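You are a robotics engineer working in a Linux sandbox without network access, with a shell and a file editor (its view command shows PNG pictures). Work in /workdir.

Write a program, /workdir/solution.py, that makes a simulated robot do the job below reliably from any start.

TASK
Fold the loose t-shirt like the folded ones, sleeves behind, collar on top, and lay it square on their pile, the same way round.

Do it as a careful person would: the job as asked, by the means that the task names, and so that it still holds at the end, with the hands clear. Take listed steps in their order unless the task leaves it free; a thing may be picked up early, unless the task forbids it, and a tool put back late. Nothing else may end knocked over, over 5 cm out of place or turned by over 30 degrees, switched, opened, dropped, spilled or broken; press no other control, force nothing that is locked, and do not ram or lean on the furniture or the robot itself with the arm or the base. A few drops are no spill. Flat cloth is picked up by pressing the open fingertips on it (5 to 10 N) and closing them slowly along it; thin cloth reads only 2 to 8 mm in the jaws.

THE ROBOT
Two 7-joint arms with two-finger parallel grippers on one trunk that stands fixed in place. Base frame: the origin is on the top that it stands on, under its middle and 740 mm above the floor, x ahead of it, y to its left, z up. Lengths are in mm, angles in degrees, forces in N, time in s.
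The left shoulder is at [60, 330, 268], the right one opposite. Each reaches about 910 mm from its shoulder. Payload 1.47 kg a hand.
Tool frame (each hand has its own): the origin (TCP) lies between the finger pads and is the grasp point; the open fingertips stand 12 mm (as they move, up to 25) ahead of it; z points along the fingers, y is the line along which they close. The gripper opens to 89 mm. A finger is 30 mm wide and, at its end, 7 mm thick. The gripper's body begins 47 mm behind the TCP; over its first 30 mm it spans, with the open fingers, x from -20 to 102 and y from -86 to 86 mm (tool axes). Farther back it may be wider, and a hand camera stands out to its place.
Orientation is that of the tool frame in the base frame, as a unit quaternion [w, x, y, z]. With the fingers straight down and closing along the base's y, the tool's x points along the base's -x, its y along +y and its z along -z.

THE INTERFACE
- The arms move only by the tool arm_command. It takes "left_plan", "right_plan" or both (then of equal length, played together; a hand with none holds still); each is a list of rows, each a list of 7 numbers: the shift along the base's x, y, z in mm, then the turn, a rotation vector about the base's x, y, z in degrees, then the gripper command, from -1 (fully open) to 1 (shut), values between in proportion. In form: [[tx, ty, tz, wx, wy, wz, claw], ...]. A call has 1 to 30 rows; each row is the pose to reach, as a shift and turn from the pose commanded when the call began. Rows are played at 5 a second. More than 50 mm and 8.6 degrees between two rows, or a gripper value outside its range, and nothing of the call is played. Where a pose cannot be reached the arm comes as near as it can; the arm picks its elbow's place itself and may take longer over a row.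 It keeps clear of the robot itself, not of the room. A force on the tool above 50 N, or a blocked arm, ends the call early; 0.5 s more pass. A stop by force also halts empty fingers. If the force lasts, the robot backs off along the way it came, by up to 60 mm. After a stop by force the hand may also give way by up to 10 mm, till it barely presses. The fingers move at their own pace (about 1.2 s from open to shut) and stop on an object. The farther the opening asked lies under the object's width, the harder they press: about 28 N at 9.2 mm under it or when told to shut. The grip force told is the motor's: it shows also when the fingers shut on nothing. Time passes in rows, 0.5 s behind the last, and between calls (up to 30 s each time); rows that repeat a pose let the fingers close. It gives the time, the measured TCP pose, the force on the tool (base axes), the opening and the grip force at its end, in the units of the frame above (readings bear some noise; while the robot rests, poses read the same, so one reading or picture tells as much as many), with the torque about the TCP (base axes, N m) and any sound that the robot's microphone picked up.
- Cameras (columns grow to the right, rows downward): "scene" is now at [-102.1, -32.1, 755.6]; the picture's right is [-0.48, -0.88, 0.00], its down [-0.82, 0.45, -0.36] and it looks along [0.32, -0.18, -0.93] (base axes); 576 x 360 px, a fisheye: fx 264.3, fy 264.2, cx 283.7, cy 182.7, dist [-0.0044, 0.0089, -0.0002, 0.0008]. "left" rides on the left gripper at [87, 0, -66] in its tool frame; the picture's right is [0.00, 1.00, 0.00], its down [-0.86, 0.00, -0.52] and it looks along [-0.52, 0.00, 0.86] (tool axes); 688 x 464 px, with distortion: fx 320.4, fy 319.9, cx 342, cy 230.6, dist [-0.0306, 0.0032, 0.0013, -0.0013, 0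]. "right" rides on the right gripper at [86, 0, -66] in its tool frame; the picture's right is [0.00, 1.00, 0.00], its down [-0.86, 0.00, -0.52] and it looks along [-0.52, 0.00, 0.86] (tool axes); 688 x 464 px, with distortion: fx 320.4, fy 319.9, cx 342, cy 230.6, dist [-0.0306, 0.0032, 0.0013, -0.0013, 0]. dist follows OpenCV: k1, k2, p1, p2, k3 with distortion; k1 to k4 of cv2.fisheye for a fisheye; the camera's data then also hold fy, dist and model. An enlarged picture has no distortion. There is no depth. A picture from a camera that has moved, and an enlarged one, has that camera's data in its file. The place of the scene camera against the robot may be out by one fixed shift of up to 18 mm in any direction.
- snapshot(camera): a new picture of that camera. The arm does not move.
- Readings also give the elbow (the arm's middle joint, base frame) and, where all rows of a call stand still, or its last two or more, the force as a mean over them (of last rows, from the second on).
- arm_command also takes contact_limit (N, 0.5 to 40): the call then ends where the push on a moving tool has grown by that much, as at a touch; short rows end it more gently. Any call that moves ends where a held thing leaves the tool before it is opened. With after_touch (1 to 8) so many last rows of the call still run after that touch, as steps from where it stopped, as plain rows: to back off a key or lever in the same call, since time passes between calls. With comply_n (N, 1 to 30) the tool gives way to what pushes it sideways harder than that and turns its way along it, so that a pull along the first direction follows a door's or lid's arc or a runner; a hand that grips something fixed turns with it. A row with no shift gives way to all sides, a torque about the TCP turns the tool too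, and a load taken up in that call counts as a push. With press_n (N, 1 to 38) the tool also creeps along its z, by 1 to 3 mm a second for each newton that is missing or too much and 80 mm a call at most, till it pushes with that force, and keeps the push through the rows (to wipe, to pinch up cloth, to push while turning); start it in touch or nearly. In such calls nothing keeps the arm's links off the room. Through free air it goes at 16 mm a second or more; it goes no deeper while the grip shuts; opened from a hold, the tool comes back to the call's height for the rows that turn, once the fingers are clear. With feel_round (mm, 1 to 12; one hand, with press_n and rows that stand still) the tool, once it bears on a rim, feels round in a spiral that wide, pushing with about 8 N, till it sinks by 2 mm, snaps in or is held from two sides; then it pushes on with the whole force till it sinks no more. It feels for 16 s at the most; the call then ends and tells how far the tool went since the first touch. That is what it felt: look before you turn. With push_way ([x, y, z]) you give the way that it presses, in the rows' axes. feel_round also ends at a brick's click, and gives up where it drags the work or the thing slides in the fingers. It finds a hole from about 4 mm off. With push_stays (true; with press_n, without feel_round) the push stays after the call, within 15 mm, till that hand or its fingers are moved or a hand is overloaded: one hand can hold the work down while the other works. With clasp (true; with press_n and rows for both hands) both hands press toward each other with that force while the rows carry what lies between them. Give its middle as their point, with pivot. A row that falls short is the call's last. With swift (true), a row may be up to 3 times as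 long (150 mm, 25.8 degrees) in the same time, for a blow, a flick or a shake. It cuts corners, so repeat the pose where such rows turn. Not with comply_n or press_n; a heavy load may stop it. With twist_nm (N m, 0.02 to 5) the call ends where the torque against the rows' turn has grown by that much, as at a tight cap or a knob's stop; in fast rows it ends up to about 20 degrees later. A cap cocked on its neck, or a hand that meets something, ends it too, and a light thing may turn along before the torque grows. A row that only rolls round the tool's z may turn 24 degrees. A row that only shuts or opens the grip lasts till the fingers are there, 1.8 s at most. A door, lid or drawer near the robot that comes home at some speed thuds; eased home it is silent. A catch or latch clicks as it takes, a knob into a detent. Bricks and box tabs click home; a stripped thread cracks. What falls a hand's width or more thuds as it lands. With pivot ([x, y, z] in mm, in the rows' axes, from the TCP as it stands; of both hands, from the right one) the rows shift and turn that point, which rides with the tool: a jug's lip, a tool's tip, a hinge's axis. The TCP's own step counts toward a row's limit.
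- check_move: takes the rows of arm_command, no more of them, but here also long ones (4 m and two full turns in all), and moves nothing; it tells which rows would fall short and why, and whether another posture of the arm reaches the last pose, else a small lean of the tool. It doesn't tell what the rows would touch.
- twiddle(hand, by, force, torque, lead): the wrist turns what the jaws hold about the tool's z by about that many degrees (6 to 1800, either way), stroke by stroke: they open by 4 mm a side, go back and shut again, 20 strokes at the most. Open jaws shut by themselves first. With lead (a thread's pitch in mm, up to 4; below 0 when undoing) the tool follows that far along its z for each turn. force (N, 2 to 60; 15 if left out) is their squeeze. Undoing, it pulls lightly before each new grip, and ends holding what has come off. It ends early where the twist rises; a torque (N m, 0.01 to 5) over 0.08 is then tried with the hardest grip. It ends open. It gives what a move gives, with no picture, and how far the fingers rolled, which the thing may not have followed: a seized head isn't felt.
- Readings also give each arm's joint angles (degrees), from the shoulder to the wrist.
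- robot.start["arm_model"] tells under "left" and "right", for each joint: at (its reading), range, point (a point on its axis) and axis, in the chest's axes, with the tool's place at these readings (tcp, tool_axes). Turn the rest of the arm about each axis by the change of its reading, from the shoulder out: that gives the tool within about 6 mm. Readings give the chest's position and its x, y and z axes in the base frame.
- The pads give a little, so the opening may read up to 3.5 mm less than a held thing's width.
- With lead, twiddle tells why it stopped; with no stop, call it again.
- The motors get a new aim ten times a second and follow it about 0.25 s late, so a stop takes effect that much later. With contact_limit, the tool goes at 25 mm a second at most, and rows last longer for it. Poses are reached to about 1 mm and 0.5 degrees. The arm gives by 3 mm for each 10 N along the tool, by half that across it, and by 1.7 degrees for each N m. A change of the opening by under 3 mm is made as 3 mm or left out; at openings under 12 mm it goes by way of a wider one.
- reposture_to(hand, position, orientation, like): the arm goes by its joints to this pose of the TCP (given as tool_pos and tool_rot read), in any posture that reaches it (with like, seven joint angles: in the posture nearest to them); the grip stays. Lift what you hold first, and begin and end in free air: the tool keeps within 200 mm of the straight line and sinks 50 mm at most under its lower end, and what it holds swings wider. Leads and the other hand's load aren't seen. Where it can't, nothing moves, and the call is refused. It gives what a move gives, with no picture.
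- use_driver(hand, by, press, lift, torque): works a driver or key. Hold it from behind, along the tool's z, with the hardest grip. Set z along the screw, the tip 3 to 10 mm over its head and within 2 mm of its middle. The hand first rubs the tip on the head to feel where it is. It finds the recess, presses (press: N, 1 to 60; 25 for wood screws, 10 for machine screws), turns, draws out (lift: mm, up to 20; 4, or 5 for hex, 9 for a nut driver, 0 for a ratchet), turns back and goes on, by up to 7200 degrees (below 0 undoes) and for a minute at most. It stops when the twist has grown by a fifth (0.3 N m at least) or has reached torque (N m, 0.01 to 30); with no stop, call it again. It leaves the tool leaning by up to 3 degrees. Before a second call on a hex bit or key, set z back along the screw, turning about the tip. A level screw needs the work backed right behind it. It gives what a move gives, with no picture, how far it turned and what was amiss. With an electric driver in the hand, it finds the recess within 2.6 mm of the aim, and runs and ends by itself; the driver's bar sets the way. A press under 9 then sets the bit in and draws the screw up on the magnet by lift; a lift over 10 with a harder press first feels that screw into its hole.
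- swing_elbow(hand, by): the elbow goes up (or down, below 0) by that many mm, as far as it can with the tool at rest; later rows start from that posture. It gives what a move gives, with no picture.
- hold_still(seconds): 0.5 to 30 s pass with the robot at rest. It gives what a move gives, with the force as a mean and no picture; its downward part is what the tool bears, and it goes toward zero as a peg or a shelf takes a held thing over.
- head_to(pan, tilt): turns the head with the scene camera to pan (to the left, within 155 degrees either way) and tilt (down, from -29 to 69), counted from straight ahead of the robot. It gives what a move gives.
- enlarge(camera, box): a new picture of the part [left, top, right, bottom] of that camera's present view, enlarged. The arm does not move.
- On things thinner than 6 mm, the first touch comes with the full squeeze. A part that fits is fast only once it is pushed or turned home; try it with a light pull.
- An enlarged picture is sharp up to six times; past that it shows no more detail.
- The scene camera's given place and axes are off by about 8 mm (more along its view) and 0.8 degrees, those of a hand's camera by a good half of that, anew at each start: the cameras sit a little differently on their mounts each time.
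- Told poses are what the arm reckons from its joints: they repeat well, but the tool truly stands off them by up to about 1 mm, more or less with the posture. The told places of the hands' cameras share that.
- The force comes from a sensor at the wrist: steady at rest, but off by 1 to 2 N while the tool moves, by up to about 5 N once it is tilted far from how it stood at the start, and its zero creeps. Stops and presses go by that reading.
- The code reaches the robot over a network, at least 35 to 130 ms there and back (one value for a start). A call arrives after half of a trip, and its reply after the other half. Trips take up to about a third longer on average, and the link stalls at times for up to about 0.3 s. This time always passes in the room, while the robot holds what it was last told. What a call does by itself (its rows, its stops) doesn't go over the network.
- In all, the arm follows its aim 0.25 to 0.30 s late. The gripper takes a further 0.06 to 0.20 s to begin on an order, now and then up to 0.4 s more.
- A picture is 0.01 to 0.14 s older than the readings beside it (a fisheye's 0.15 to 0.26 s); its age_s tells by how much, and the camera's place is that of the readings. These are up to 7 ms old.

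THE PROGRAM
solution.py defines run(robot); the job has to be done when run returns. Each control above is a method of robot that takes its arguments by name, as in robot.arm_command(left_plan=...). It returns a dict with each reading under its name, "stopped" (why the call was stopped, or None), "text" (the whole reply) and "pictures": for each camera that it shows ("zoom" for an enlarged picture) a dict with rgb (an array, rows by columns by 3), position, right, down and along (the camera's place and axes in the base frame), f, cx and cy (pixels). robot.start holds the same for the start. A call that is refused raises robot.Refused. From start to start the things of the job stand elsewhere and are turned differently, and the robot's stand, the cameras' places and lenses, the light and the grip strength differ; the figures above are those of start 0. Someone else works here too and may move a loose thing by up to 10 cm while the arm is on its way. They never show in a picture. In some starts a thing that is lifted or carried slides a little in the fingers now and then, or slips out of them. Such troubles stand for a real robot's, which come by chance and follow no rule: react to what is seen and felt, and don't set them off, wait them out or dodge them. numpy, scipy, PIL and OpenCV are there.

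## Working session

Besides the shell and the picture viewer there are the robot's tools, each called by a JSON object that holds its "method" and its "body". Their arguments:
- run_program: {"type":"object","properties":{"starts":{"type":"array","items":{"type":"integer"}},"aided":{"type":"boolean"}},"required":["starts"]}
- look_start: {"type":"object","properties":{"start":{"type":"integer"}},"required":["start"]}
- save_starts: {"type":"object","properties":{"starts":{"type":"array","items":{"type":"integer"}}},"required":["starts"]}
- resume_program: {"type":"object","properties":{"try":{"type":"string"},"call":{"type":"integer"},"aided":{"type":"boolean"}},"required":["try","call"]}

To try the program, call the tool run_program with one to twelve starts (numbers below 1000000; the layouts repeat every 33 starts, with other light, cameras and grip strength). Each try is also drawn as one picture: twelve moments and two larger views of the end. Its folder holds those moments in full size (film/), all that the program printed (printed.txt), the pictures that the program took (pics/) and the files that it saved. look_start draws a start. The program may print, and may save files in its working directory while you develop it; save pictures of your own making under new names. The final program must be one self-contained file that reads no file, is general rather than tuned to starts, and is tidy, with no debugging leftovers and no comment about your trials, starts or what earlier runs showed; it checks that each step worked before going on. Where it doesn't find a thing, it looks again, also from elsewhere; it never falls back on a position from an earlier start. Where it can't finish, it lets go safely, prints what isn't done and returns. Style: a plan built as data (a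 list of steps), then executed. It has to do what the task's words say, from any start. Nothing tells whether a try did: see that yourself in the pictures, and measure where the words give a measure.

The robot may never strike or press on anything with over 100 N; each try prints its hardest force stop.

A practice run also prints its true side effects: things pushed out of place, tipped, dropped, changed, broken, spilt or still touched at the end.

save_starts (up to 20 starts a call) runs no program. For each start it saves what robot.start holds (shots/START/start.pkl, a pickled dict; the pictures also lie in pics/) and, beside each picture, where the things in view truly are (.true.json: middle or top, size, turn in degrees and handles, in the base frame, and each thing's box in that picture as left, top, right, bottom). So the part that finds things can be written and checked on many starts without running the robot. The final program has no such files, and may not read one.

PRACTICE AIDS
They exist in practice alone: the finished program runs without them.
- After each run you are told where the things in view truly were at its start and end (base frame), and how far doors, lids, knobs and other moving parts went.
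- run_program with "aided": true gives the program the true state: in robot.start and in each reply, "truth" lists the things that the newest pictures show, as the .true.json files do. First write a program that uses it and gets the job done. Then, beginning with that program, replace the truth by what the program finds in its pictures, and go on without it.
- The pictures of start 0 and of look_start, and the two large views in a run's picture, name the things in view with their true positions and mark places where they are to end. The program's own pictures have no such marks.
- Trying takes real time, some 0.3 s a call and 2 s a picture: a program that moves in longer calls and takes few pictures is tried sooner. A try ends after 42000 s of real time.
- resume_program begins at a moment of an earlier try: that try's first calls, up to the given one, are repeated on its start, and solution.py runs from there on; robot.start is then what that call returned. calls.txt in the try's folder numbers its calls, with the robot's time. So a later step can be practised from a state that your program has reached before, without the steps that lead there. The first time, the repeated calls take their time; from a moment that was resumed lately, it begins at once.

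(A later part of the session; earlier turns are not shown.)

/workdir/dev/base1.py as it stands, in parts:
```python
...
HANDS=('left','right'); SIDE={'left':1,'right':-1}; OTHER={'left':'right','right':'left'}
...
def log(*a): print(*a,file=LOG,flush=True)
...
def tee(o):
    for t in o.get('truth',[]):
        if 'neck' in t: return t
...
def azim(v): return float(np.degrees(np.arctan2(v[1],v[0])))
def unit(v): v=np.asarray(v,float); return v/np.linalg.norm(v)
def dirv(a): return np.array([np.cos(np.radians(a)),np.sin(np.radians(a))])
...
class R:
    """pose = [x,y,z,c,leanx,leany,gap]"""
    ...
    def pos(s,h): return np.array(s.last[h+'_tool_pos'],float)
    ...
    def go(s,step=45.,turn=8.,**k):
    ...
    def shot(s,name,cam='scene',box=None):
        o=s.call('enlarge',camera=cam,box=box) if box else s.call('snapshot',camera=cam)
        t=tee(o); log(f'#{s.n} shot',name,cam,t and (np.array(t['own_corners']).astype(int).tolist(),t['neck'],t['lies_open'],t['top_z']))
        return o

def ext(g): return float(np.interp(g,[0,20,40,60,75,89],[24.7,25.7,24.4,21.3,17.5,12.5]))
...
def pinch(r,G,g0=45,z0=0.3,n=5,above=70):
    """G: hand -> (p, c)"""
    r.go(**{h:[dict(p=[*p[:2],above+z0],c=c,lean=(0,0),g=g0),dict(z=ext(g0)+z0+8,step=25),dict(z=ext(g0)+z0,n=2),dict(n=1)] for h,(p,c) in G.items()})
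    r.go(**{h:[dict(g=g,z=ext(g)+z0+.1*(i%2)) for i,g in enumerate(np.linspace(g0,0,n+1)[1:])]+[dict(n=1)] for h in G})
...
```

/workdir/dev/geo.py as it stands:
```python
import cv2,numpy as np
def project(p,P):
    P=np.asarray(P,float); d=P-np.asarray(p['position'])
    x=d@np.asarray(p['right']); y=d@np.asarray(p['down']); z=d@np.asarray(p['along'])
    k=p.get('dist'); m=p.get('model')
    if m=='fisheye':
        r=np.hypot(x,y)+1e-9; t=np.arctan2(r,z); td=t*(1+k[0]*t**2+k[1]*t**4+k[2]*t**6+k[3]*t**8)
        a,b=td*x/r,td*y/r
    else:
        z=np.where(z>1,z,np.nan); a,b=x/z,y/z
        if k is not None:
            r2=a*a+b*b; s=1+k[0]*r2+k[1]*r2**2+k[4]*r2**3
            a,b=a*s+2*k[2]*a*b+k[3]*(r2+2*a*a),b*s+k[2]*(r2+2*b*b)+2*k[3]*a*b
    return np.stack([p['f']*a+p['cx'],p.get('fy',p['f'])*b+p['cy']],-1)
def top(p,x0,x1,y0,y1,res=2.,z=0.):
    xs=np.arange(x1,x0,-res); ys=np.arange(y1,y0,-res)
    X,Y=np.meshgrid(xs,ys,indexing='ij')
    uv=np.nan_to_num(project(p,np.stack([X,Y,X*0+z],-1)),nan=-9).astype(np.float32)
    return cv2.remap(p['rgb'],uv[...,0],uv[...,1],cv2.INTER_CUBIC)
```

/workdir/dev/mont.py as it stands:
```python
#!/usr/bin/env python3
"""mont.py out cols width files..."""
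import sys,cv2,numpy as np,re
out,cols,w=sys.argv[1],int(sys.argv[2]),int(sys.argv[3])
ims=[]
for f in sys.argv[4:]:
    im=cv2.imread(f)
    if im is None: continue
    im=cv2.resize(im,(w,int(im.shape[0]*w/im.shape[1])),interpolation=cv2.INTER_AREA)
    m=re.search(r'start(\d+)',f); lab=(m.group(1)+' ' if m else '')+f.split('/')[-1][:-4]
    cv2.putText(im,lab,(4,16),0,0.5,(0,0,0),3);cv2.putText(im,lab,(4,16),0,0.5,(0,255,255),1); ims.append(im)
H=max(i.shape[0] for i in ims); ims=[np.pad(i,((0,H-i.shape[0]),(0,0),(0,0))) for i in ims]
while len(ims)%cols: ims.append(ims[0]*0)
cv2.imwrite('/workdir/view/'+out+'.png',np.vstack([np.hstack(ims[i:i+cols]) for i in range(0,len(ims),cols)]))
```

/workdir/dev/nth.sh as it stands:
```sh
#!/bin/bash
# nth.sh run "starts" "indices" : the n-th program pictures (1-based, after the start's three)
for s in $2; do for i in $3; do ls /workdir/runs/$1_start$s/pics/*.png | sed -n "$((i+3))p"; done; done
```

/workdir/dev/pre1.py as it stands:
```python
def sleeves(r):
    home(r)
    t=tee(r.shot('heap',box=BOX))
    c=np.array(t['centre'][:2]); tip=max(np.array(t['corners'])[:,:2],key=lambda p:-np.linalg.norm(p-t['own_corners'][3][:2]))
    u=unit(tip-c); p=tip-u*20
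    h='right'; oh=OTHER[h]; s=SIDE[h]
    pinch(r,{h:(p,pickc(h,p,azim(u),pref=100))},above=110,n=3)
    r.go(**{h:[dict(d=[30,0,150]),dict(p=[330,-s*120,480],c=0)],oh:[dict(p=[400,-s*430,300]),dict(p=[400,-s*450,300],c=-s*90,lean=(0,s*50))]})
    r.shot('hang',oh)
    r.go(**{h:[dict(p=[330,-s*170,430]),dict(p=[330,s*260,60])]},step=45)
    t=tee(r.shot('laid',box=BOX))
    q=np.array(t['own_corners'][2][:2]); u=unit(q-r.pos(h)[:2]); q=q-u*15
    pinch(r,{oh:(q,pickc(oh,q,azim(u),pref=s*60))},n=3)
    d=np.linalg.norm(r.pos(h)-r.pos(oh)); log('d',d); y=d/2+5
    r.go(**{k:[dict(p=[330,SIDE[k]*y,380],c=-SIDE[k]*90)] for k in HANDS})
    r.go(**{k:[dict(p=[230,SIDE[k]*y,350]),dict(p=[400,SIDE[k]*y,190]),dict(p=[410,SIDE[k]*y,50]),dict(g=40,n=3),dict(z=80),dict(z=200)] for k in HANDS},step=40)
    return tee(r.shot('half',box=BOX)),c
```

{"method": "run_program", "body": {"starts": [1,4,16,19,30,12,13,20,9,15,24,0], "aided": true}}

```text
start 1: the program ran to its end; ended at 71 s after 24 calls; force stops 0; side effects: none; picture: runs/008_start1/film.png
truly, at the start (base frame, mm): embroidered red t-shirt middle [230.0, 82.0, 26.0], its own corners (two of the hem, then the upper outer ends) [[214.0, 92.0, 1.0], [236.0, 29.0, 1.0], [251.0, -10.0, 5.0], [179.0, 167.0, 1.0]], the middle of its top edge [209.0, -31.0, 1.0], 23% lying open; folded red t-shirt middle [321.0, 390.0, 31.0], turned 80.0 degrees; folded red t-shirt middle [323.0, 390.0, 10.0], turned 77.0 degrees
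truly, at the end (base frame, mm): embroidered red t-shirt middle [310.0, -1.0, 8.0], its own corners (two of the hem, then the upper outer ends) [[118.0, -155.0, 2.0], [102.0, 156.0, 5.0], [389.0, 183.0, 1.0], [435.0, -206.0, 17.0]], the middle of its top edge [409.0, 13.0, 2.0], 76% lying open; folded red t-shirt middle [321.0, 390.0, 31.0], turned 80.0 degrees; folded red t-shirt middle [323.0, 390.0, 10.0], turned 77.0 degrees

start 4: the program ran to its end; ended at 70 s after 24 calls; force stops 0; side effects: none; picture: runs/008_start4/film.png
truly, at the start (base frame, mm): embroidered red t-shirt middle [310.0, 123.0, 26.0], its own corners (two of the hem, then the upper outer ends) [[296.0, 136.0, 1.0], [304.0, 69.0, 1.0], [310.0, 28.0, 5.0], [279.0, 217.0, 1.0]], the middle of its top edge [264.0, 17.0, 1.0], 24% lying open; folded red t-shirt middle [279.0, 409.0, 31.0], turned 85.0 degrees; folded red t-shirt middle [281.0, 410.0, 10.0], turned 82.0 degrees
truly, at the end (base frame, mm): embroidered red t-shirt middle [324.0, -21.0, 4.0], its own corners (two of the hem, then the upper outer ends) [[124.0, -164.0, 2.0], [115.0, 145.0, 8.0], [461.0, 174.0, 1.0], [424.0, -244.0, 21.0]], the middle of its top edge [514.0, -24.0, 0.0], 90% lying open; folded red t-shirt middle [279.0, 409.0, 31.0], turned 85.0 degrees; folded red t-shirt middle [281.0, 410.0, 10.0], turned 82.0 degrees

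start 16: the program ran to its end; ended at 79 s after 24 calls; force stops 0; side effects: none; picture: runs/008_start16/film.png
truly, at the start (base frame, mm): embroidered red t-shirt middle [217.0, 62.0, 26.0], its own corners (two of the hem, then the upper outer ends) [[198.0, 63.0, 1.0], [248.0, 18.0, 1.0], [280.0, -9.0, 5.0], [132.0, 112.0, 1.0]], the middle of its top edge [252.0, -47.0, 1.0], 24% lying open; folded red t-shirt middle [321.0, 382.0, 31.0], turned 94.0 degrees; folded red t-shirt middle [320.0, 377.0, 10.0], turned 91.0 degrees
truly, at the end (base frame, mm): embroidered red t-shirt middle [301.0, -2.0, 8.0], its own corners (two of the hem, then the upper outer ends) [[474.0, -153.0, 15.0], [498.0, 136.0, 17.0], [169.0, 150.0, 15.0], [209.0, -185.0, 4.0]], the middle of its top edge [212.0, 2.0, 2.0], 74% lying open; folded red t-shirt middle [321.0, 382.0, 31.0], turned 94.0 degrees; folded red t-shirt middle [320.0, 377.0, 10.0], turned 91.0 degrees

start 19: the program ran to its end; ended at 72 s after 24 calls; force stops 0; side effects: none; picture: runs/008_start19/film.png
truly, at the start (base frame, mm): embroidered red t-shirt middle [249.0, 126.0, 26.0], its own corners (two of the hem, then the upper outer ends) [[236.0, 139.0, 1.0], [243.0, 73.0, 1.0], [248.0, 31.0, 5.0], [219.0, 220.0, 1.0]], the middle of its top edge [202.0, 21.0, 1.0], 24% lying open; folded red t-shirt middle [252.0, 482.0, 31.0], turned 85.0 degrees; folded red t-shirt middle [254.0, 484.0, 10.0], turned 82.0 degrees
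truly, at the end (base frame, mm): embroidered red t-shirt middle [329.0, -7.0, 4.0], its own corners (two of the hem, then the upper outer ends) [[114.0, -157.0, 2.0], [115.0, 154.0, 8.0], [464.0, 183.0, 1.0], [437.0, -230.0, 16.0]], the middle of its top edge [520.0, -9.0, -1.0], 92% lying open; folded red t-shirt middle [252.0, 482.0, 31.0], turned 85.0 degrees; folded red t-shirt middle [254.0, 484.0, 10.0], turned 82.0 degrees

start 30: the program ran to its end; ended at 77 s after 24 calls; force stops 0; side effects: none; picture: runs/008_start30/film.png
truly, at the start (base frame, mm): embroidered red t-shirt middle [338.0, 103.0, 26.0], its own corners (two of the hem, then the upper outer ends) [[320.0, 106.0, 1.0], [362.0, 55.0, 1.0], [390.0, 23.0, 5.0], [262.0, 165.0, 1.0]], the middle of its top edge [357.0, -11.0, 1.0], 24% lying open; folded red t-shirt middle [281.0, 512.0, 31.0], turned 124.0 degrees; folded red t-shirt middle [286.0, 514.0, 10.0], turned 121.0 degrees
truly, at the end (base frame, mm): embroidered red t-shirt middle [316.0, -5.0, 8.0], its own corners (two of the hem, then the upper outer ends) [[120.0, -157.0, 23.0], [132.0, 143.0, 32.0], [420.0, 170.0, 1.0], [442.0, -216.0, 9.0]], the middle of its top edge [418.0, 12.0, 2.0], 74% lying open; folded red t-shirt middle [281.0, 512.0, 31.0], turned 124.0 degrees; folded red t-shirt middle [286.0, 514.0, 10.0], turned 121.0 degrees

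start 12: the program ran to its end; ended at 66 s after 24 calls; force stops 0; side effects: none; picture: runs/008_start12/film.png
truly, at the start (base frame, mm): embroidered red t-shirt middle [262.0, 116.0, 26.0], its own corners (two of the hem, then the upper outer ends) [[243.0, 119.0, 1.0], [288.0, 70.0, 1.0], [317.0, 39.0, 5.0], [182.0, 175.0, 1.0]], the middle of its top edge [286.0, 4.0, 1.0], 24% lying open; folded red t-shirt middle [167.0, 511.0, 31.0], turned 81.0 degrees; folded red t-shirt middle [168.0, 513.0, 10.0], turned 78.0 degrees
truly, at the end (base frame, mm): embroidered red t-shirt middle [332.0, -12.0, 0.0], its own corners (two of the hem, then the upper outer ends) [[119.0, -149.0, 4.0], [118.0, 146.0, 11.0], [468.0, 161.0, -9.0], [450.0, -219.0, 15.0]], the middle of its top edge [472.0, -14.0, -63.0], 83% lying open

start 13: the program ran to its end; ended at 36 s after 24 calls; force stops 1, the hardest at 50 N; side effects: none; picture: runs/008_start13/film.png
truly, at the start (base frame, mm): embroidered red t-shirt middle [174.0, 118.0, 26.0], its own corners (two of the hem, then the upper outer ends) [[157.0, 125.0, 1.0], [189.0, 67.0, 1.0], [209.0, 30.0, 5.0], [111.0, 195.0, 1.0]], the middle of its top edge [170.0, 4.0, 1.0], 24% lying open; folded red t-shirt middle [185.0, 550.0, 31.0], turned 70.0 degrees; folded red t-shirt middle [187.0, 543.0, 10.0], turned 67.0 degrees
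truly, at the end (base frame, mm): embroidered red t-shirt middle [184.0, 114.0, 21.0], its own corners (two of the hem, then the upper outer ends) [[155.0, 127.0, 2.0], [211.0, 69.0, 1.0], [229.0, 30.0, 4.0], [115.0, 200.0, 1.0]], the middle of its top edge [182.0, -9.0, 2.0], 26% lying open

start 20: the program ran to its end; ended at 61 s after 24 calls; force stops 2, the hardest at 72 N; side effects: none; picture: runs/008_start20/film.png
truly, at the start (base frame, mm): embroidered red t-shirt middle [241.0, 128.0, 26.0], its own corners (two of the hem, then the upper outer ends) [[224.0, 136.0, 1.0], [255.0, 77.0, 1.0], [276.0, 40.0, 5.0], [179.0, 205.0, 1.0]], the middle of its top edge [237.0, 14.0, 1.0], 24% lying open; folded red t-shirt middle [212.0, 513.0, 31.0], turned 77.0 degrees; folded red t-shirt middle [213.0, 512.0, 10.0], turned 74.0 degrees
truly, at the end (base frame, mm): embroidered red t-shirt middle [233.0, 41.0, 20.0], its own corners (two of the hem, then the upper outer ends) [[337.0, -13.0, 2.0], [290.0, 87.0, 2.0], [253.0, 82.0, 25.0], [312.0, -39.0, 1.0]], the middle of its top edge [313.0, 29.0, 47.0], 25% lying open; folded red t-shirt middle [213.0, 512.0, 10.0], turned 74.0 degrees

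start 9: the program ran to its end; ended at 46 s after 25 calls; force stops 1, the hardest at 66 N; side effects: none; picture: runs/008_start9/film.png
truly, at the start (base frame, mm): embroidered red t-shirt middle [182.0, 151.0, 26.0], its own corners (two of the hem, then the upper outer ends) [[163.0, 155.0, 1.0], [204.0, 102.0, 1.0], [230.0, 69.0, 5.0], [107.0, 216.0, 1.0]], the middle of its top edge [196.0, 37.0, 1.0], 24% lying open; folded red t-shirt middle [166.0, 545.0, 31.0], turned 67.0 degrees; folded red t-shirt middle [168.0, 537.0, 10.0], turned 65.0 degrees
truly, at the end (base frame, mm): embroidered red t-shirt middle [182.0, 151.0, 25.0], its own corners (two of the hem, then the upper outer ends) [[163.0, 155.0, 1.0], [205.0, 103.0, 1.0], [232.0, 71.0, 6.0], [107.0, 216.0, 1.0]], the middle of its top edge [200.0, 34.0, 2.0], 24% lying open

start 15: the program ran to its end; ended at 69 s after 24 calls; force stops 0; side effects: none; picture: runs/008_start15/film.png
truly, at the start (base frame, mm): embroidered red t-shirt middle [274.0, 198.0, 26.0], its own corners (two of the hem, then the upper outer ends) [[260.0, 211.0, 1.0], [268.0, 144.0, 1.0], [275.0, 103.0, 5.0], [242.0, 291.0, 1.0]], the middle of its top edge [229.0, 92.0, 1.0], 24% lying open; folded red t-shirt middle [169.0, 523.0, 31.0], turned 108.0 degrees; folded red t-shirt middle [171.0, 517.0, 10.0], turned 105.0 degrees
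truly, at the end (base frame, mm): embroidered red t-shirt middle [331.0, -8.0, 0.0], its own corners (two of the hem, then the upper outer ends) [[117.0, -151.0, 11.0], [120.0, 141.0, 11.0], [453.0, 163.0, 23.0], [454.0, -220.0, 12.0]], the middle of its top edge [465.0, -10.0, -64.0], 83% lying open

start 24: the program ran to its end; ended at 74 s after 24 calls; force stops 0; side effects: none; picture: runs/008_start24/film.png
truly, at the start (base frame, mm): embroidered red t-shirt middle [303.0, 35.0, 26.0], its own corners (two of the hem, then the upper outer ends) [[286.0, 44.0, 1.0], [312.0, -18.0, 1.0], [329.0, -56.0, 5.0], [248.0, 117.0, 1.0]], the middle of its top edge [288.0, -79.0, 1.0], 24% lying open; folded red t-shirt middle [300.0, 341.0, 31.0], turned 68.0 degrees; folded red t-shirt middle [302.0, 333.0, 10.0], turned 65.0 degrees
truly, at the end (base frame, mm): embroidered red t-shirt middle [298.0, -9.0, 7.0], its own corners (two of the hem, then the upper outer ends) [[510.0, -145.0, 13.0], [504.0, 140.0, 13.0], [165.0, 161.0, 22.0], [192.0, -217.0, 1.0]], the middle of its top edge [187.0, -6.0, 2.0], 82% lying open; folded red t-shirt middle [300.0, 341.0, 31.0], turned 68.0 degrees; folded red t-shirt middle [302.0, 333.0, 10.0], turned 65.0 degrees

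start 0: the program ran to its end; ended at 70 s after 24 calls; force stops 0; side effects: none; picture: runs/008_start0/film.png
truly, at the start (base frame, mm): embroidered red t-shirt middle [293.0, -61.0, 26.0], its own corners (two of the hem, then the upper outer ends) [[275.0, -58.0, 1.0], [318.0, -109.0, 1.0], [345.0, -141.0, 5.0], [216.0, 0.0, 1.0]], the middle of its top edge [313.0, -175.0, 1.0], 24% lying open; folded red t-shirt middle [274.0, 341.0, 31.0], turned 103.0 degrees; folded red t-shirt middle [275.0, 331.0, 10.0], turned 100.0 degrees
truly, at the end (base frame, mm): embroidered red t-shirt middle [329.0, -4.0, 1.0], its own corners (two of the hem, then the upper outer ends) [[113.0, -162.0, 2.0], [113.0, 155.0, 11.0], [462.0, 171.0, -12.0], [446.0, -196.0, 9.0]], the middle of its top edge [473.0, -6.0, -59.0], 83% lying open; folded red t-shirt middle [274.0, 341.0, 31.0], turned 103.0 degrees; folded red t-shirt middle [275.0, 331.0, 10.0], turned 100.0 degrees
```

```bash
cd /workdir; dev/mont.py a 6 330 $(dev/nth.sh 008 "1 30 9 4 12 15 16 13 24 19 20 0" "3 5 7")
```

```text
(no output)
```

View /workdir/view/a.png

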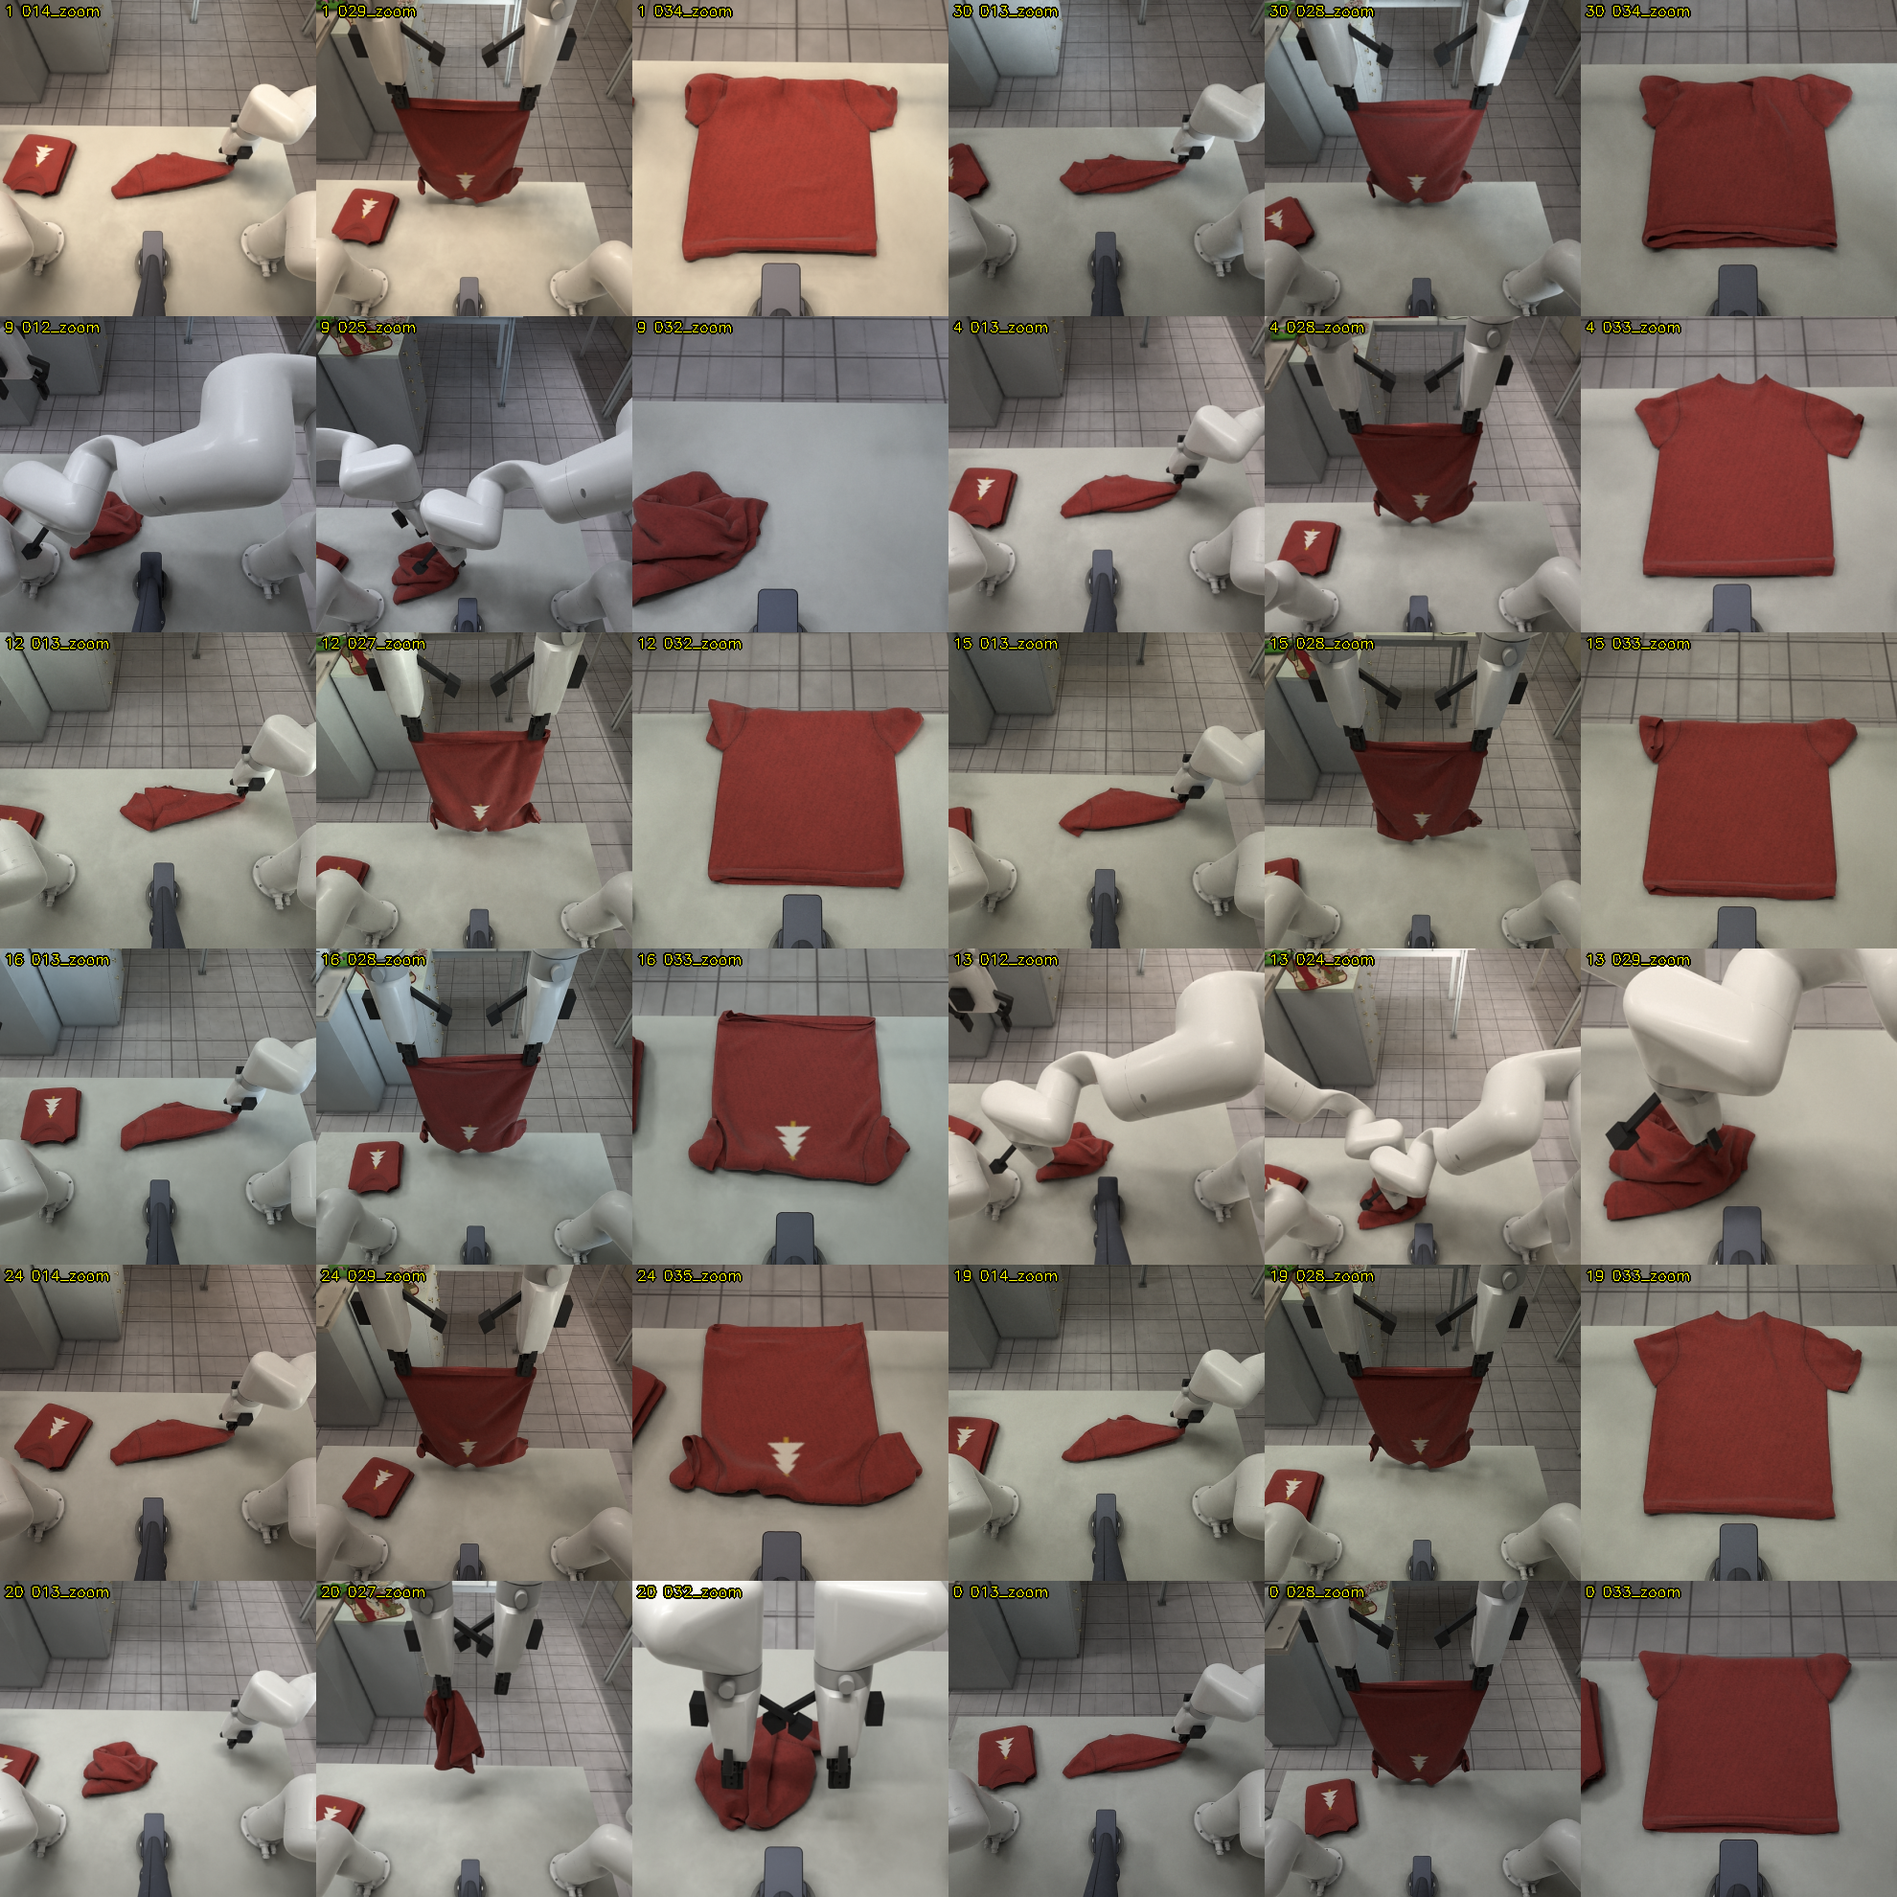

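```bash
cd /workdir; grep -h stopped runs/008_start{9,13,20}/log.txt | cut -c1-250 | head -8; cat >> dev/geo.py <<'E'
import json
def load(f):
    p=json.load(open(f[:-4]+'.json')); p['rgb']=cv2.imread(f)[...,::-1].copy()
    for k in ('position','right','down','along'): p[k]=np.array(p[k])
    return p
def grid(im,x1,y1,res,step=50):
    im=im.copy(); H,W=im.shape[:2]; o=im.copy()
    for x in range(-1000,1000,step):
        r=int((x1-x)/res); cv2.line(o,(0,r),(W,r),(0,255,255),1)
    for y in range(-1000,1000,step):
        c=int((y1-y)/res); cv2.line(o,(c,0),(c,H),(0,255,255),1)
    im=cv2.addWeighted(im,.8,o,.2,0)
    for x in range(-1000,1000,100): cv2.putText(im,str(x),(0,int((x1-x)/res)),0,.4,(0,0,255),1); cv2.putText(im,str(x),(int((y1-x)/res),H-4),0,.4,(0,0,255),1)
    return im
E
cat > dev/tops.py <<'E'
#!/usr/bin/env python3
"""tops.py out cols x0,x1,y0,y1,res,z files"""
import sys,re; from geo import *
out,cols=sys.argv[1],int(sys.argv[2]); x0,x1,y0,y1,res,z=map(float,sys.argv[3].split(','))
ims=[]
for f in sys.argv[4:]:
    im=top(load(f),x0,x1,y0,y1,res,z); im=np.clip(im*(190/np.percentile(im,80)),0,255).astype(np.uint8)
    im=grid(im,x1,y1,res)[...,::-1].copy()
    m=re.search(r'start(\d+)',f); lab=(m.group(1)+' ' if m else '')+f.split('/')[-1][:-4]
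    cv2.putText(im,lab,(34,16),0,0.5,(0,0,0),3);cv2.putText(im,lab,(34,16),0,0.5,(0,255,255),1); ims.append(im)
while len(ims)%cols: ims.append(ims[0]*0)
cv2.imwrite('/workdir/view/'+out+'.png',np.vstack([np.hstack(ims[i:i+cols]) for i in range(0,len(ims),cols)]))
E
chmod +x dev/tops.py; dev/tops.py a 2 60,560,-290,270,0.8,4 runs/008_start{19,4}/pics/033_zoom.png
```

```text
#18 arm_comma r23 t=30.4 l:[274.4,86.2,134.5,-48.2] F[-0.8,0.6,-1.1] g0.0 e[188,480,491] r:[190.8,48.0,139.9,132.1] F[-1.4,-1.1,-0.3] g1.3 e[82,-320,565] stopped in row 3 (right hand): the force on the tool passed its limit at 66 N (the readings are 
#18 arm_comma r31 t=28.8 l:[254.8,90.4,34.1,-55.4] F[0.3,-0.2,1.0] g3.1 e[181,402,530] r:[171.9,92.7,44.0,121.1] F[-1.0,0.8,1.3] g3.6 e[78,-216,542] stopped in row 2 (left hand): the arm was blocked (arm near the other arm); the commanded pose is now
#19 arm_comma r18 t=29.8 l:[254.4,91.6,34.6,-55.5] F[0.0,-0.1,0.6] g3.1 e[179,403,531] r:[171.0,93.0,44.1,121.2] F[-0.5,0.7,1.4] g3.6 e[77,-216,543] stopped in row 1 (left hand): the force on the tool changed by as much as was asked; the commanded po
#22 arm_comma r15 t=35.5 l:[266.5,87.9,150.7,-52.6] F[0.9,0.2,0.2] g35.1 e[314,485,278] r:[177.7,68.0,161.2,124.6] F[0.5,0.6,0.3] g34.8 e[72,-306,565] stopped in row 8 (right hand): the force on the tool passed its limit at 50 N (the readings are fro
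#16 arm_comma r6 t=43.5 l:[333.0,215.4,78.9,-113.9] F[0.0,0.2,-0.2] g46.0 e[85,517,499] r:[300.0,87.8,83.3,67.6] F[-1.3,0.3,-0.6] g46.0 e[281,-325,468] stopped in row 8 (left hand): the force on the tool passed its limit at 64 N (the readings are fro
#19 arm_comma r8 t=54.4 l:[394.2,66.4,426.9,-90.9] F[0.1,-0.2,-0.2] g3.5 e[115,375,557] r:[401.5,-67.8,430.0,89.2] F[-0.8,-0.6,0.4] g0.0 e[216,-413,508] stopped in row 1 (left hand): the force on the tool changed by as much as was asked (hand on the 
#22 arm_comma r37 t=61.0 l:[188.5,75.4,124.6,-92.8] F[-0.7,-0.5,0.2] g34.7 e[131,408,546] r:[190.9,-79.5,124.3,89.8] F[-1.8,0.2,0.2] g34.7 e[260,-489,421] stopped in row 8 (left hand): the force on the tool passed its limit at 72 N (the readings are 
```

View /workdir/view/a.png

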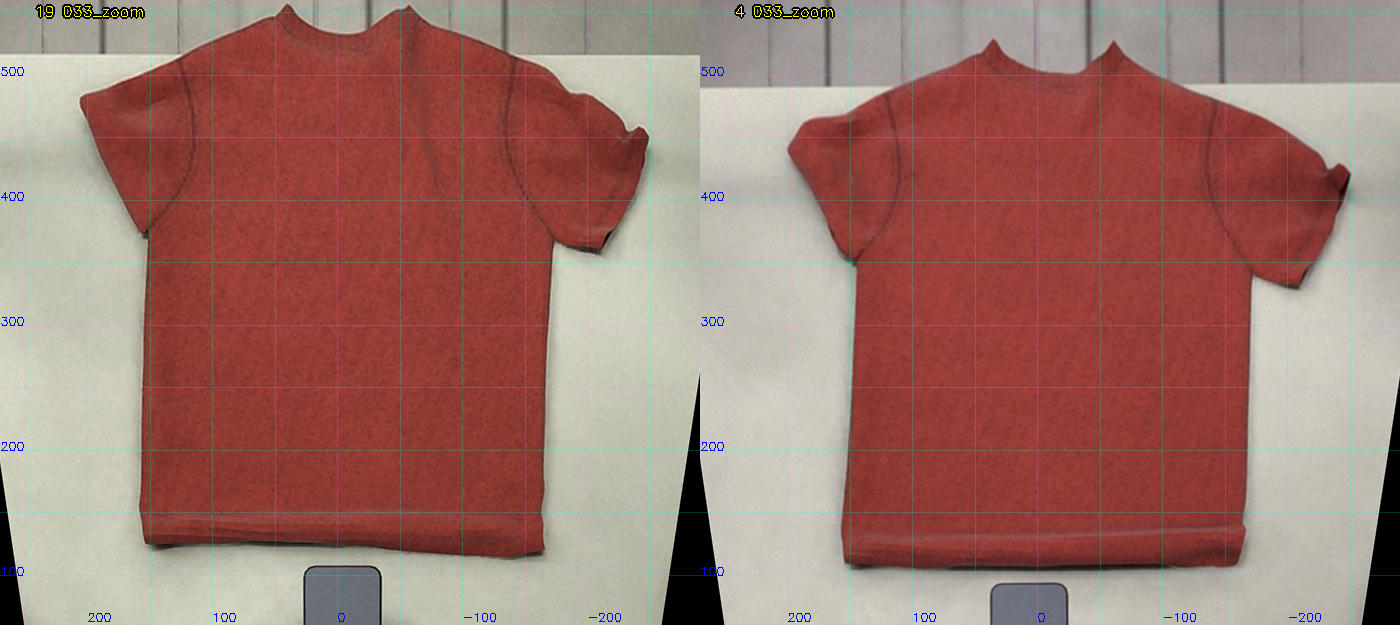

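```bash
cd /workdir; cat > dev/pre2.py <<'E'
def frame(t):
    A,B=sorted([np.array(p[:2]) for p in t['own_corners'][:2]],key=lambda p:-p[1]); u=unit(A-B); v=np.array([u[1],-u[0]])
    o=(A+B)/2
    return (lambda a,b:o+u*a+v*b),u,v
def arc(a,b,hgt,zend,n=8,z0=27):
    return [dict(p=[*(a+(b-a)*(1-np.cos(np.pi*s))/2),z0+(zend-z0)*s+hgt*np.sin(np.pi*s)]) for s in np.arange(1,n+1)/n]
def away(r,**k):
    r.go(**{h:[dict(p=[400,SIDE[h]*260,300],lean=(0,0),c=0)] for h in HANDS})
NEAR=[200,105,370,250]
def sidefold(r,S,u,v,s,F=86):
    h='left' if s>0 else 'right'; oh=OTHER[h]
    a={h:(s*170,335),oh:(s*140,35)}
    pinch(r,{h:(S(*a[h]),azim(v)),oh:(S(*a[oh]),azim(v))},n=3)
    r.go(**{k:arc(S(*a[k]),S(2*s*F-a[k][0]+s*8,a[k][1]),(abs(a[k][0])-F)*.85,38)+[dict(g=35,n=3),dict(d=[0,0,60])] for k in HANDS})
    away(r)
E
cat dev/base1.py dev/pre2.py > solution.py; cat >> solution.py <<'E'
def run(robot):
    r=R(robot); t=tee(r.shot('flat',box=NEAR)); S,u,v=frame(t)
    for s in (1,-1):
        sidefold(r,S,u,v,s); r.shot('side',box=NEAR)
E
```

```text
(no output)
```

{"method": "resume_program", "body": {"try": "008_start19", "call": 24, "aided": true}}

```text
start 19: the program ran to its end; ended at 108 s after 11 calls; force stops 0; side effects: none; picture: runs/009_start19/film.png
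truly, at the start (base frame, mm): embroidered red t-shirt middle [249.0, 126.0, 26.0], its own corners (two of the hem, then the upper outer ends) [[236.0, 139.0, 1.0], [243.0, 73.0, 1.0], [248.0, 31.0, 5.0], [219.0, 220.0, 1.0]], the middle of its top edge [202.0, 21.0, 1.0], 24% lying open; folded red t-shirt middle [252.0, 482.0, 31.0], turned 85.0 degrees; folded red t-shirt middle [254.0, 484.0, 10.0], turned 82.0 degrees
truly, at the end (base frame, mm): embroidered red t-shirt middle [327.0, -14.0, 8.0], its own corners (two of the hem, then the upper outer ends) [[104.0, -40.0, 25.0], [105.0, 7.0, 20.0], [458.0, 20.0, 11.0], [448.0, -63.0, 21.0]], the middle of its top edge [518.0, -14.0, -9.0], 46% lying open; folded red t-shirt middle [252.0, 482.0, 31.0], turned 85.0 degrees; folded red t-shirt middle [254.0, 484.0, 10.0], turned 82.0 degrees
```

```bash
cd /workdir; d=$(ls -d runs/009*); echo $d; cut -c1-250 $d/log.txt; ls $d/pics/*.png | tail -4; dev/tops.py a 3 60,560,-290,270,1,4 $(ls $d/pics/*zoom.png | tail -3)
```

```text
runs/009_start19
#1 shot flat scene ([[114, -157, 2], [115, 154, 8], [464, 183, 1], [437, -230, 16]], [520.0, -9.0, -1.0], 0.92, 24.0)
#2 arm_comma r7 t=76.2 l:[451.1,168.0,26.4,0.0] F[-1.8,0.6,8.3] g45.6 e[140,214,530] r:[150.4,139.3,26.0,0.0] F[-0.8,-0.7,6.0] g44.8 e[29,-167,515] 
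#3 arm_comma r64 t=83.3 l:[451.9,167.0,28.0,-0.1] F[0.4,-0.5,7.4] g4.3 e[140,216,531] r:[150.4,139.2,27.4,-0.1] F[-0.6,-0.9,5.9] g4.1 e[30,-169,516] 
#4 arm_comma r30 t=87.8 l:[448.9,7.5,97.7,-0.2] F[-0.2,-0.6,-0.6] g34.8 e[116,187,523] r:[150.3,37.7,97.3,-0.1] F[0.0,0.1,-0.2] g34.8 e[85,-306,564] 
#5 arm_comma r2 t=90.5 l:[400.0,260.5,300.1,-0.3] F[0.0,-0.4,-0.5] g34.8 e[42,493,516] r:[399.9,-260.4,299.5,-0.1] F[0.2,0.2,0.0] g34.8 e[78,-534,484] 
#6 shot side scene ([[103, -140, 2], [106, 22, 20], [461, 24, 12], [432, -225, 16]], [518.0, 1.0, -7.0], 0.69, 33.0)
#7 arm_comma r8 t=94.6 l:[148.9,-142.5,25.5,-0.2] F[-0.5,-0.1,3.0] g44.0 e[56,170,519] r:[449.2,-172.3,26.0,-0.1] F[-1.9,-0.3,7.3] g44.0 e[225,-444,488] 
#8 arm_comma r59 t=101.5 l:[149.6,-142.0,26.6,-0.2] F[-0.2,0.6,3.7] g3.5 e[56,170,519] r:[450.1,-171.2,27.4,-0.2] F[-0.1,0.9,6.9] g4.3 e[225,-444,488] 
#9 arm_comma r28 t=105.3 l:[149.5,-41.4,98.3,-0.1] F[-0.2,-1.0,-0.1] g35.1 e[75,302,564] r:[449.3,-12.6,97.6,-0.2] F[0.1,0.1,0.0] g35.1 e[261,-363,485] 
#10 arm_comma r1 t=108.1 l:[399.7,260.3,299.8,-0.1] F[-0.1,-0.4,-0.7] g35.1 e[48,502,511] r:[399.3,-259.9,299.1,-0.2] F[-0.1,0.6,-0.2] g35.1 e[87,-542,475] 
#11 shot side scene ([[104, -40, 25], [105, 7, 20], [458, 20, 11], [448, -63, 21]], [518.0, -14.0, -9.0], 0.46, 33.0)
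runs/009_start19/pics/034_zoom.png
runs/009_start19/pics/035_zoom.png
runs/009_start19/pics/043_zoom.png
runs/009_start19/pics/050_zoom.png
```

View /workdir/view/a.png

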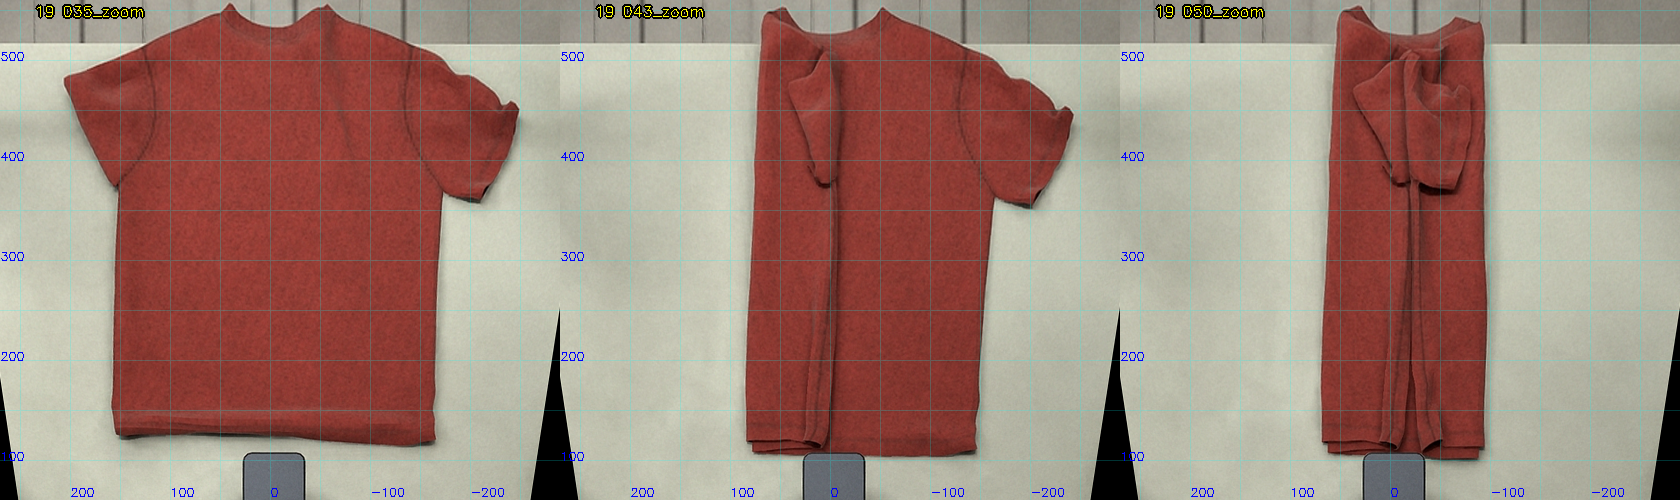

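{"method": "save_starts", "body": {"starts": [52,37,49,63,57,67,70,85,82,90,96]}}

```text
shots/52: start.pkl, pics/000_scene.true.json, pics/000_right.true.json, pics/000_left.true.json
shots/37: start.pkl, pics/000_scene.true.json, pics/000_right.true.json, pics/000_left.true.json
shots/49: start.pkl, pics/000_scene.true.json, pics/000_right.true.json, pics/000_left.true.json
shots/63: start.pkl, pics/000_scene.true.json, pics/000_right.true.json, pics/000_left.true.json
shots/57: start.pkl, pics/000_scene.true.json, pics/000_right.true.json, pics/000_left.true.json
shots/67: start.pkl, pics/000_scene.true.json, pics/000_right.true.json, pics/000_left.true.json
shots/70: start.pkl, pics/000_scene.true.json, pics/000_right.true.json, pics/000_left.true.json
shots/85: start.pkl, pics/000_scene.true.json, pics/000_right.true.json, pics/000_left.true.json
shots/82: start.pkl, pics/000_scene.true.json, pics/000_right.true.json, pics/000_left.true.json
shots/90: start.pkl, pics/000_scene.true.json, pics/000_right.true.json, pics/000_left.true.json
shots/96: start.pkl, pics/000_scene.true.json, pics/000_right.true.json, pics/000_left.true.json
```

```bash
cd /workdir; cat > dev/which.py <<'E'
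import pickle,glob
d={}
for f in glob.glob('/workdir/shots/*/start.pkl'):
    s=pickle.load(open(f,'rb')); d[int(f.split('/')[-2])]=s['left_tool_pos']+s['head pan, tilt']
print('STARTS=',d)
print("def which(robot):\n    v=np.array(robot.start['left_tool_pos']+robot.start['head pan, tilt']); return min(STARTS,key=lambda k:np.abs(v-STARTS[k]).sum())")
E
cat > dev/exp6.py <<'E'
WIG=[0]
def pinch(r,G,g0=45,z0=0.3,n=5,above=70,press=None,lean=None):
    L=lambda h:(lean or {}).get(h,(0,0))
    r.go(**{h:[dict(p=[*p[:2],above+z0],c=c,lean=L(h),g=g0),dict(z=ext(g0)+z0+8,step=25),dict(z=ext(g0)+z0,n=2)] for h,(p,c) in G.items()})
    if press:
        r.go(**{h:[dict(n=3),dict(g=g0*.5),dict(g=0)] for h in G},press_n=press)
    elif WIG[0]: r.go(**{h:[dict(g=g,z=ext(g)+z0,d=dirv(c)*1.2*(-1)**i) for i,g in enumerate([g0*.8,g0*.6,g0*.4,g0*.2,0,0])] for h,(p,c) in G.items()})
    else: r.go(**{h:[dict(g=0)] for h in G})
def hemlay(r,t,direct,F):
    S,u,v=frame(t); w=np.linalg.norm(np.subtract(*t['own_corners'][:2]))/2
    pinch(r,{h:(S(SIDE[h]*(w-13),13),azim(v)+SIDE[h]*45) for h in HANDS})
    y=140
    r.go(**{k:[dict(p=[350,SIDE[k]*y,450],c=SIDE[k]*45)] for k in HANDS})
    r.shot('hem',box=[140,20,430,220])
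    def P(*L): return {k:[dict(p=[x,SIDE[k]*y,z],lean=(l,0),step=st) for x,z,l,st in L] for k in HANDS}
    r.go(**P((560,420,0,48),(560,200,0,48),(450,80,0,45),(130,40,-25,40)))
    if direct:
        r.go(**{k:[dict(p=[130,SIDE[k]*yy,z],lean=(-20,-SIDE[k]*l),step=20) for yy,z,l in ((125,62,5),(100,72,12),(75,65,18),(2*F-140+3,42,22))] for k in HANDS})
    r.go(**{k:[dict(g=30,n=2,d=[0,0,2]),dict(d=[0,SIDE[k]*10,50]),dict(p=[400,SIDE[k]*260,300],lean=(0,0))] for k in HANDS})
    return tee(r.shot('flat',box=NEAR))
def fold(r,moves,hgt,zend,n=8,**k):
    pinch(r,{h:(a,c) for h,(a,b,c) in moves.items()},**k)
    r.go(**{h:arc(a,b,hgt*np.linalg.norm(a-b)/2,zend,n=n,z0=r.pos(h)[2])+[dict(g=30,n=2,d=[0,0,2]),dict(d=[0,0,60])] for h,(a,b,c) in moves.items()})
def run(robot):
    r=R(robot); st=which(robot)
    SM,HM,CM,WIG[0]={19:(0,0,0,0),52:(0,0,1,1),85:(0,1,0,0),4:(0,2,0,1),37:(1,0,0,0),70:(1,1,0,1),1:(1,2,1,0),67:(2,0,2,1),30:(2,1,0,0),63:(1,0,1,1),24:(0,0,0,1),57:(2,2,0,0)}[st]
    log('variant',st,SM,HM,CM,WIG)
    t,c=sleeves(r); F=97
    t=hemlay(r,t,SM==1,F)
    o=np.mean(t['own_corners'][:2],0)[:2]; v=unit(np.array(t['neck'][:2])-o); u=np.array([-v[1],v[0]]); S=lambda a,b:o+u*a+v*b; c0=azim(v)
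    def M(s,a,b): return (S(s*a,b),S(s*(2*F-a+8),b),c0)
    if SM==0:
        for h,s in SIDE.items():
            fold(r,{h:M(s,170,335),OTHER[h]:M(s,140,35)},.85,38); away(r)
    else:
        if SM==2:
            for h,s in SIDE.items():
                fold(r,{h:M(s,175,325)},.85,38); r.go(**{h:[dict(p=[400,s*260,250])]})
            r.shot('sl',box=NEAR)
            for h,s in SIDE.items():
                fold(r,{OTHER[h]:M(s,140,50)},.85,38); r.go(**{OTHER[h]:[dict(p=[400,-s*260,250])]})
        else:
            for h,s in SIDE.items():
                fold(r,{h:M(s,175,315)},.85,38); r.go(**{h:[dict(p=[400,s*260,250])]})
    t=tee(r.shot('strip',box=NEAR))
    o=np.mean(t['own_corners'][:2],0)[:2]; v=unit(np.array(t['neck'][:2])-o); u=np.array([-v[1],v[0]]); c0=azim(v)
    lean={h:(0,-12*s) for h,s in SIDE.items()}
    if HM==0:
        pinch(r,{h:(S(s*66,378),c0+s*90) for h,s in SIDE.items()},lean=lean,z0=4.5)
        def W(s): return [dict(p=[*S(s*66,458),50],step=25)]+arc(S(s*66,458),S(s*66,80+20),130,48,n=12,z0=50)+[dict(g=30,n=2,d=[0,0,2]),dict(d=[0,0,60])]
        r.go(**{h:W(s) for h,s in SIDE.items()}); fe,oe=80+205,80
    elif HM==1:
        fold(r,{'right':(S(0,25),S(0,365),c0+90)},.75,45,n=12,z0=1.5); fe,oe=190,395
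    else:
        fold(r,{h:(S(s*66,25),S(s*66,365),c0+s*80) for h,s in SIDE.items()},.75,48,n=12,lean=lean,z0=4.5); fe,oe=190,395
    away(r); t=tee(r.shot('packet',box=NEAR)); log(t)
    b=(np.array(t['corners'])[:,:2]-o)@v; b.sort(); log('b',b)
    fe=b[2:].mean() if HM==0 else b[:2].mean()
    h='right'
    if CM==0: p=S(0,fe+np.sign(oe-fe)*16); c=c0+90; dr=np.array([1,0]); Lh=205
    if CM==1: p=S(0,oe+np.sign(fe-oe)*22); c=c0+90; dr=np.array([-1,0]); Lh=185
    if CM==2: p=S(-78,(fe+oe)/2); c=c0; dr=np.array([0,-1]); Lh=175
    pinch(r,{h:(p,c)},g0=60,z0=10,press=7)
    e=np.array([300,0])+dr*100; a=e-dr*(Lh+40)
    r.go(**{h:[dict(p=[*S(0,(fe+oe)/2),Lh+40],step=25),dict(p=[*(a-dr*20),Lh+65],step=25)],'left':[dict(n=1),dict(p=[300,330,230],c=60,lean=(0,-35))]})
    r.shot('hang',box=NEAR); r.shot('hang','left')
    r.go(**{h:[dict(p=[*a,Lh+30]),dict(p=[*(a+dr*70),Lh-5],lean=-dr*15),dict(p=[*e,42],lean=-dr*35),dict(g=35,n=2,d=[0,0,2]),dict(d=[*(dr*35),50])]},step=20)
    away(r); t=tee(r.shot('end',box=NEAR)); log(t)
    r.go(left=[dict(p=[330,200,130],c=60,lean=(0,-25))]); r.shot('side','left')
E
(cat dev/base1.py dev/pre1.py dev/pre2.py; python3 dev/which.py; cat dev/exp6.py) > solution.py; python3 -c "
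import os;os.chdir('/tmp');exec(open('/workdir/solution.py').read());print(sorted(STARTS))"
```

```text
[0, 1, 2, 3, 4, 5, 6, 7, 8, 9, 10, 11, 12, 13, 14, 15, 16, 17, 18, 19, 20, 21, 22, 23, 24, 26, 27, 28, 29, 30, 31, 32, 33, 34, 37, 49, 52, 57, 63, 66, 67, 70, 82, 85, 90, 96]
```

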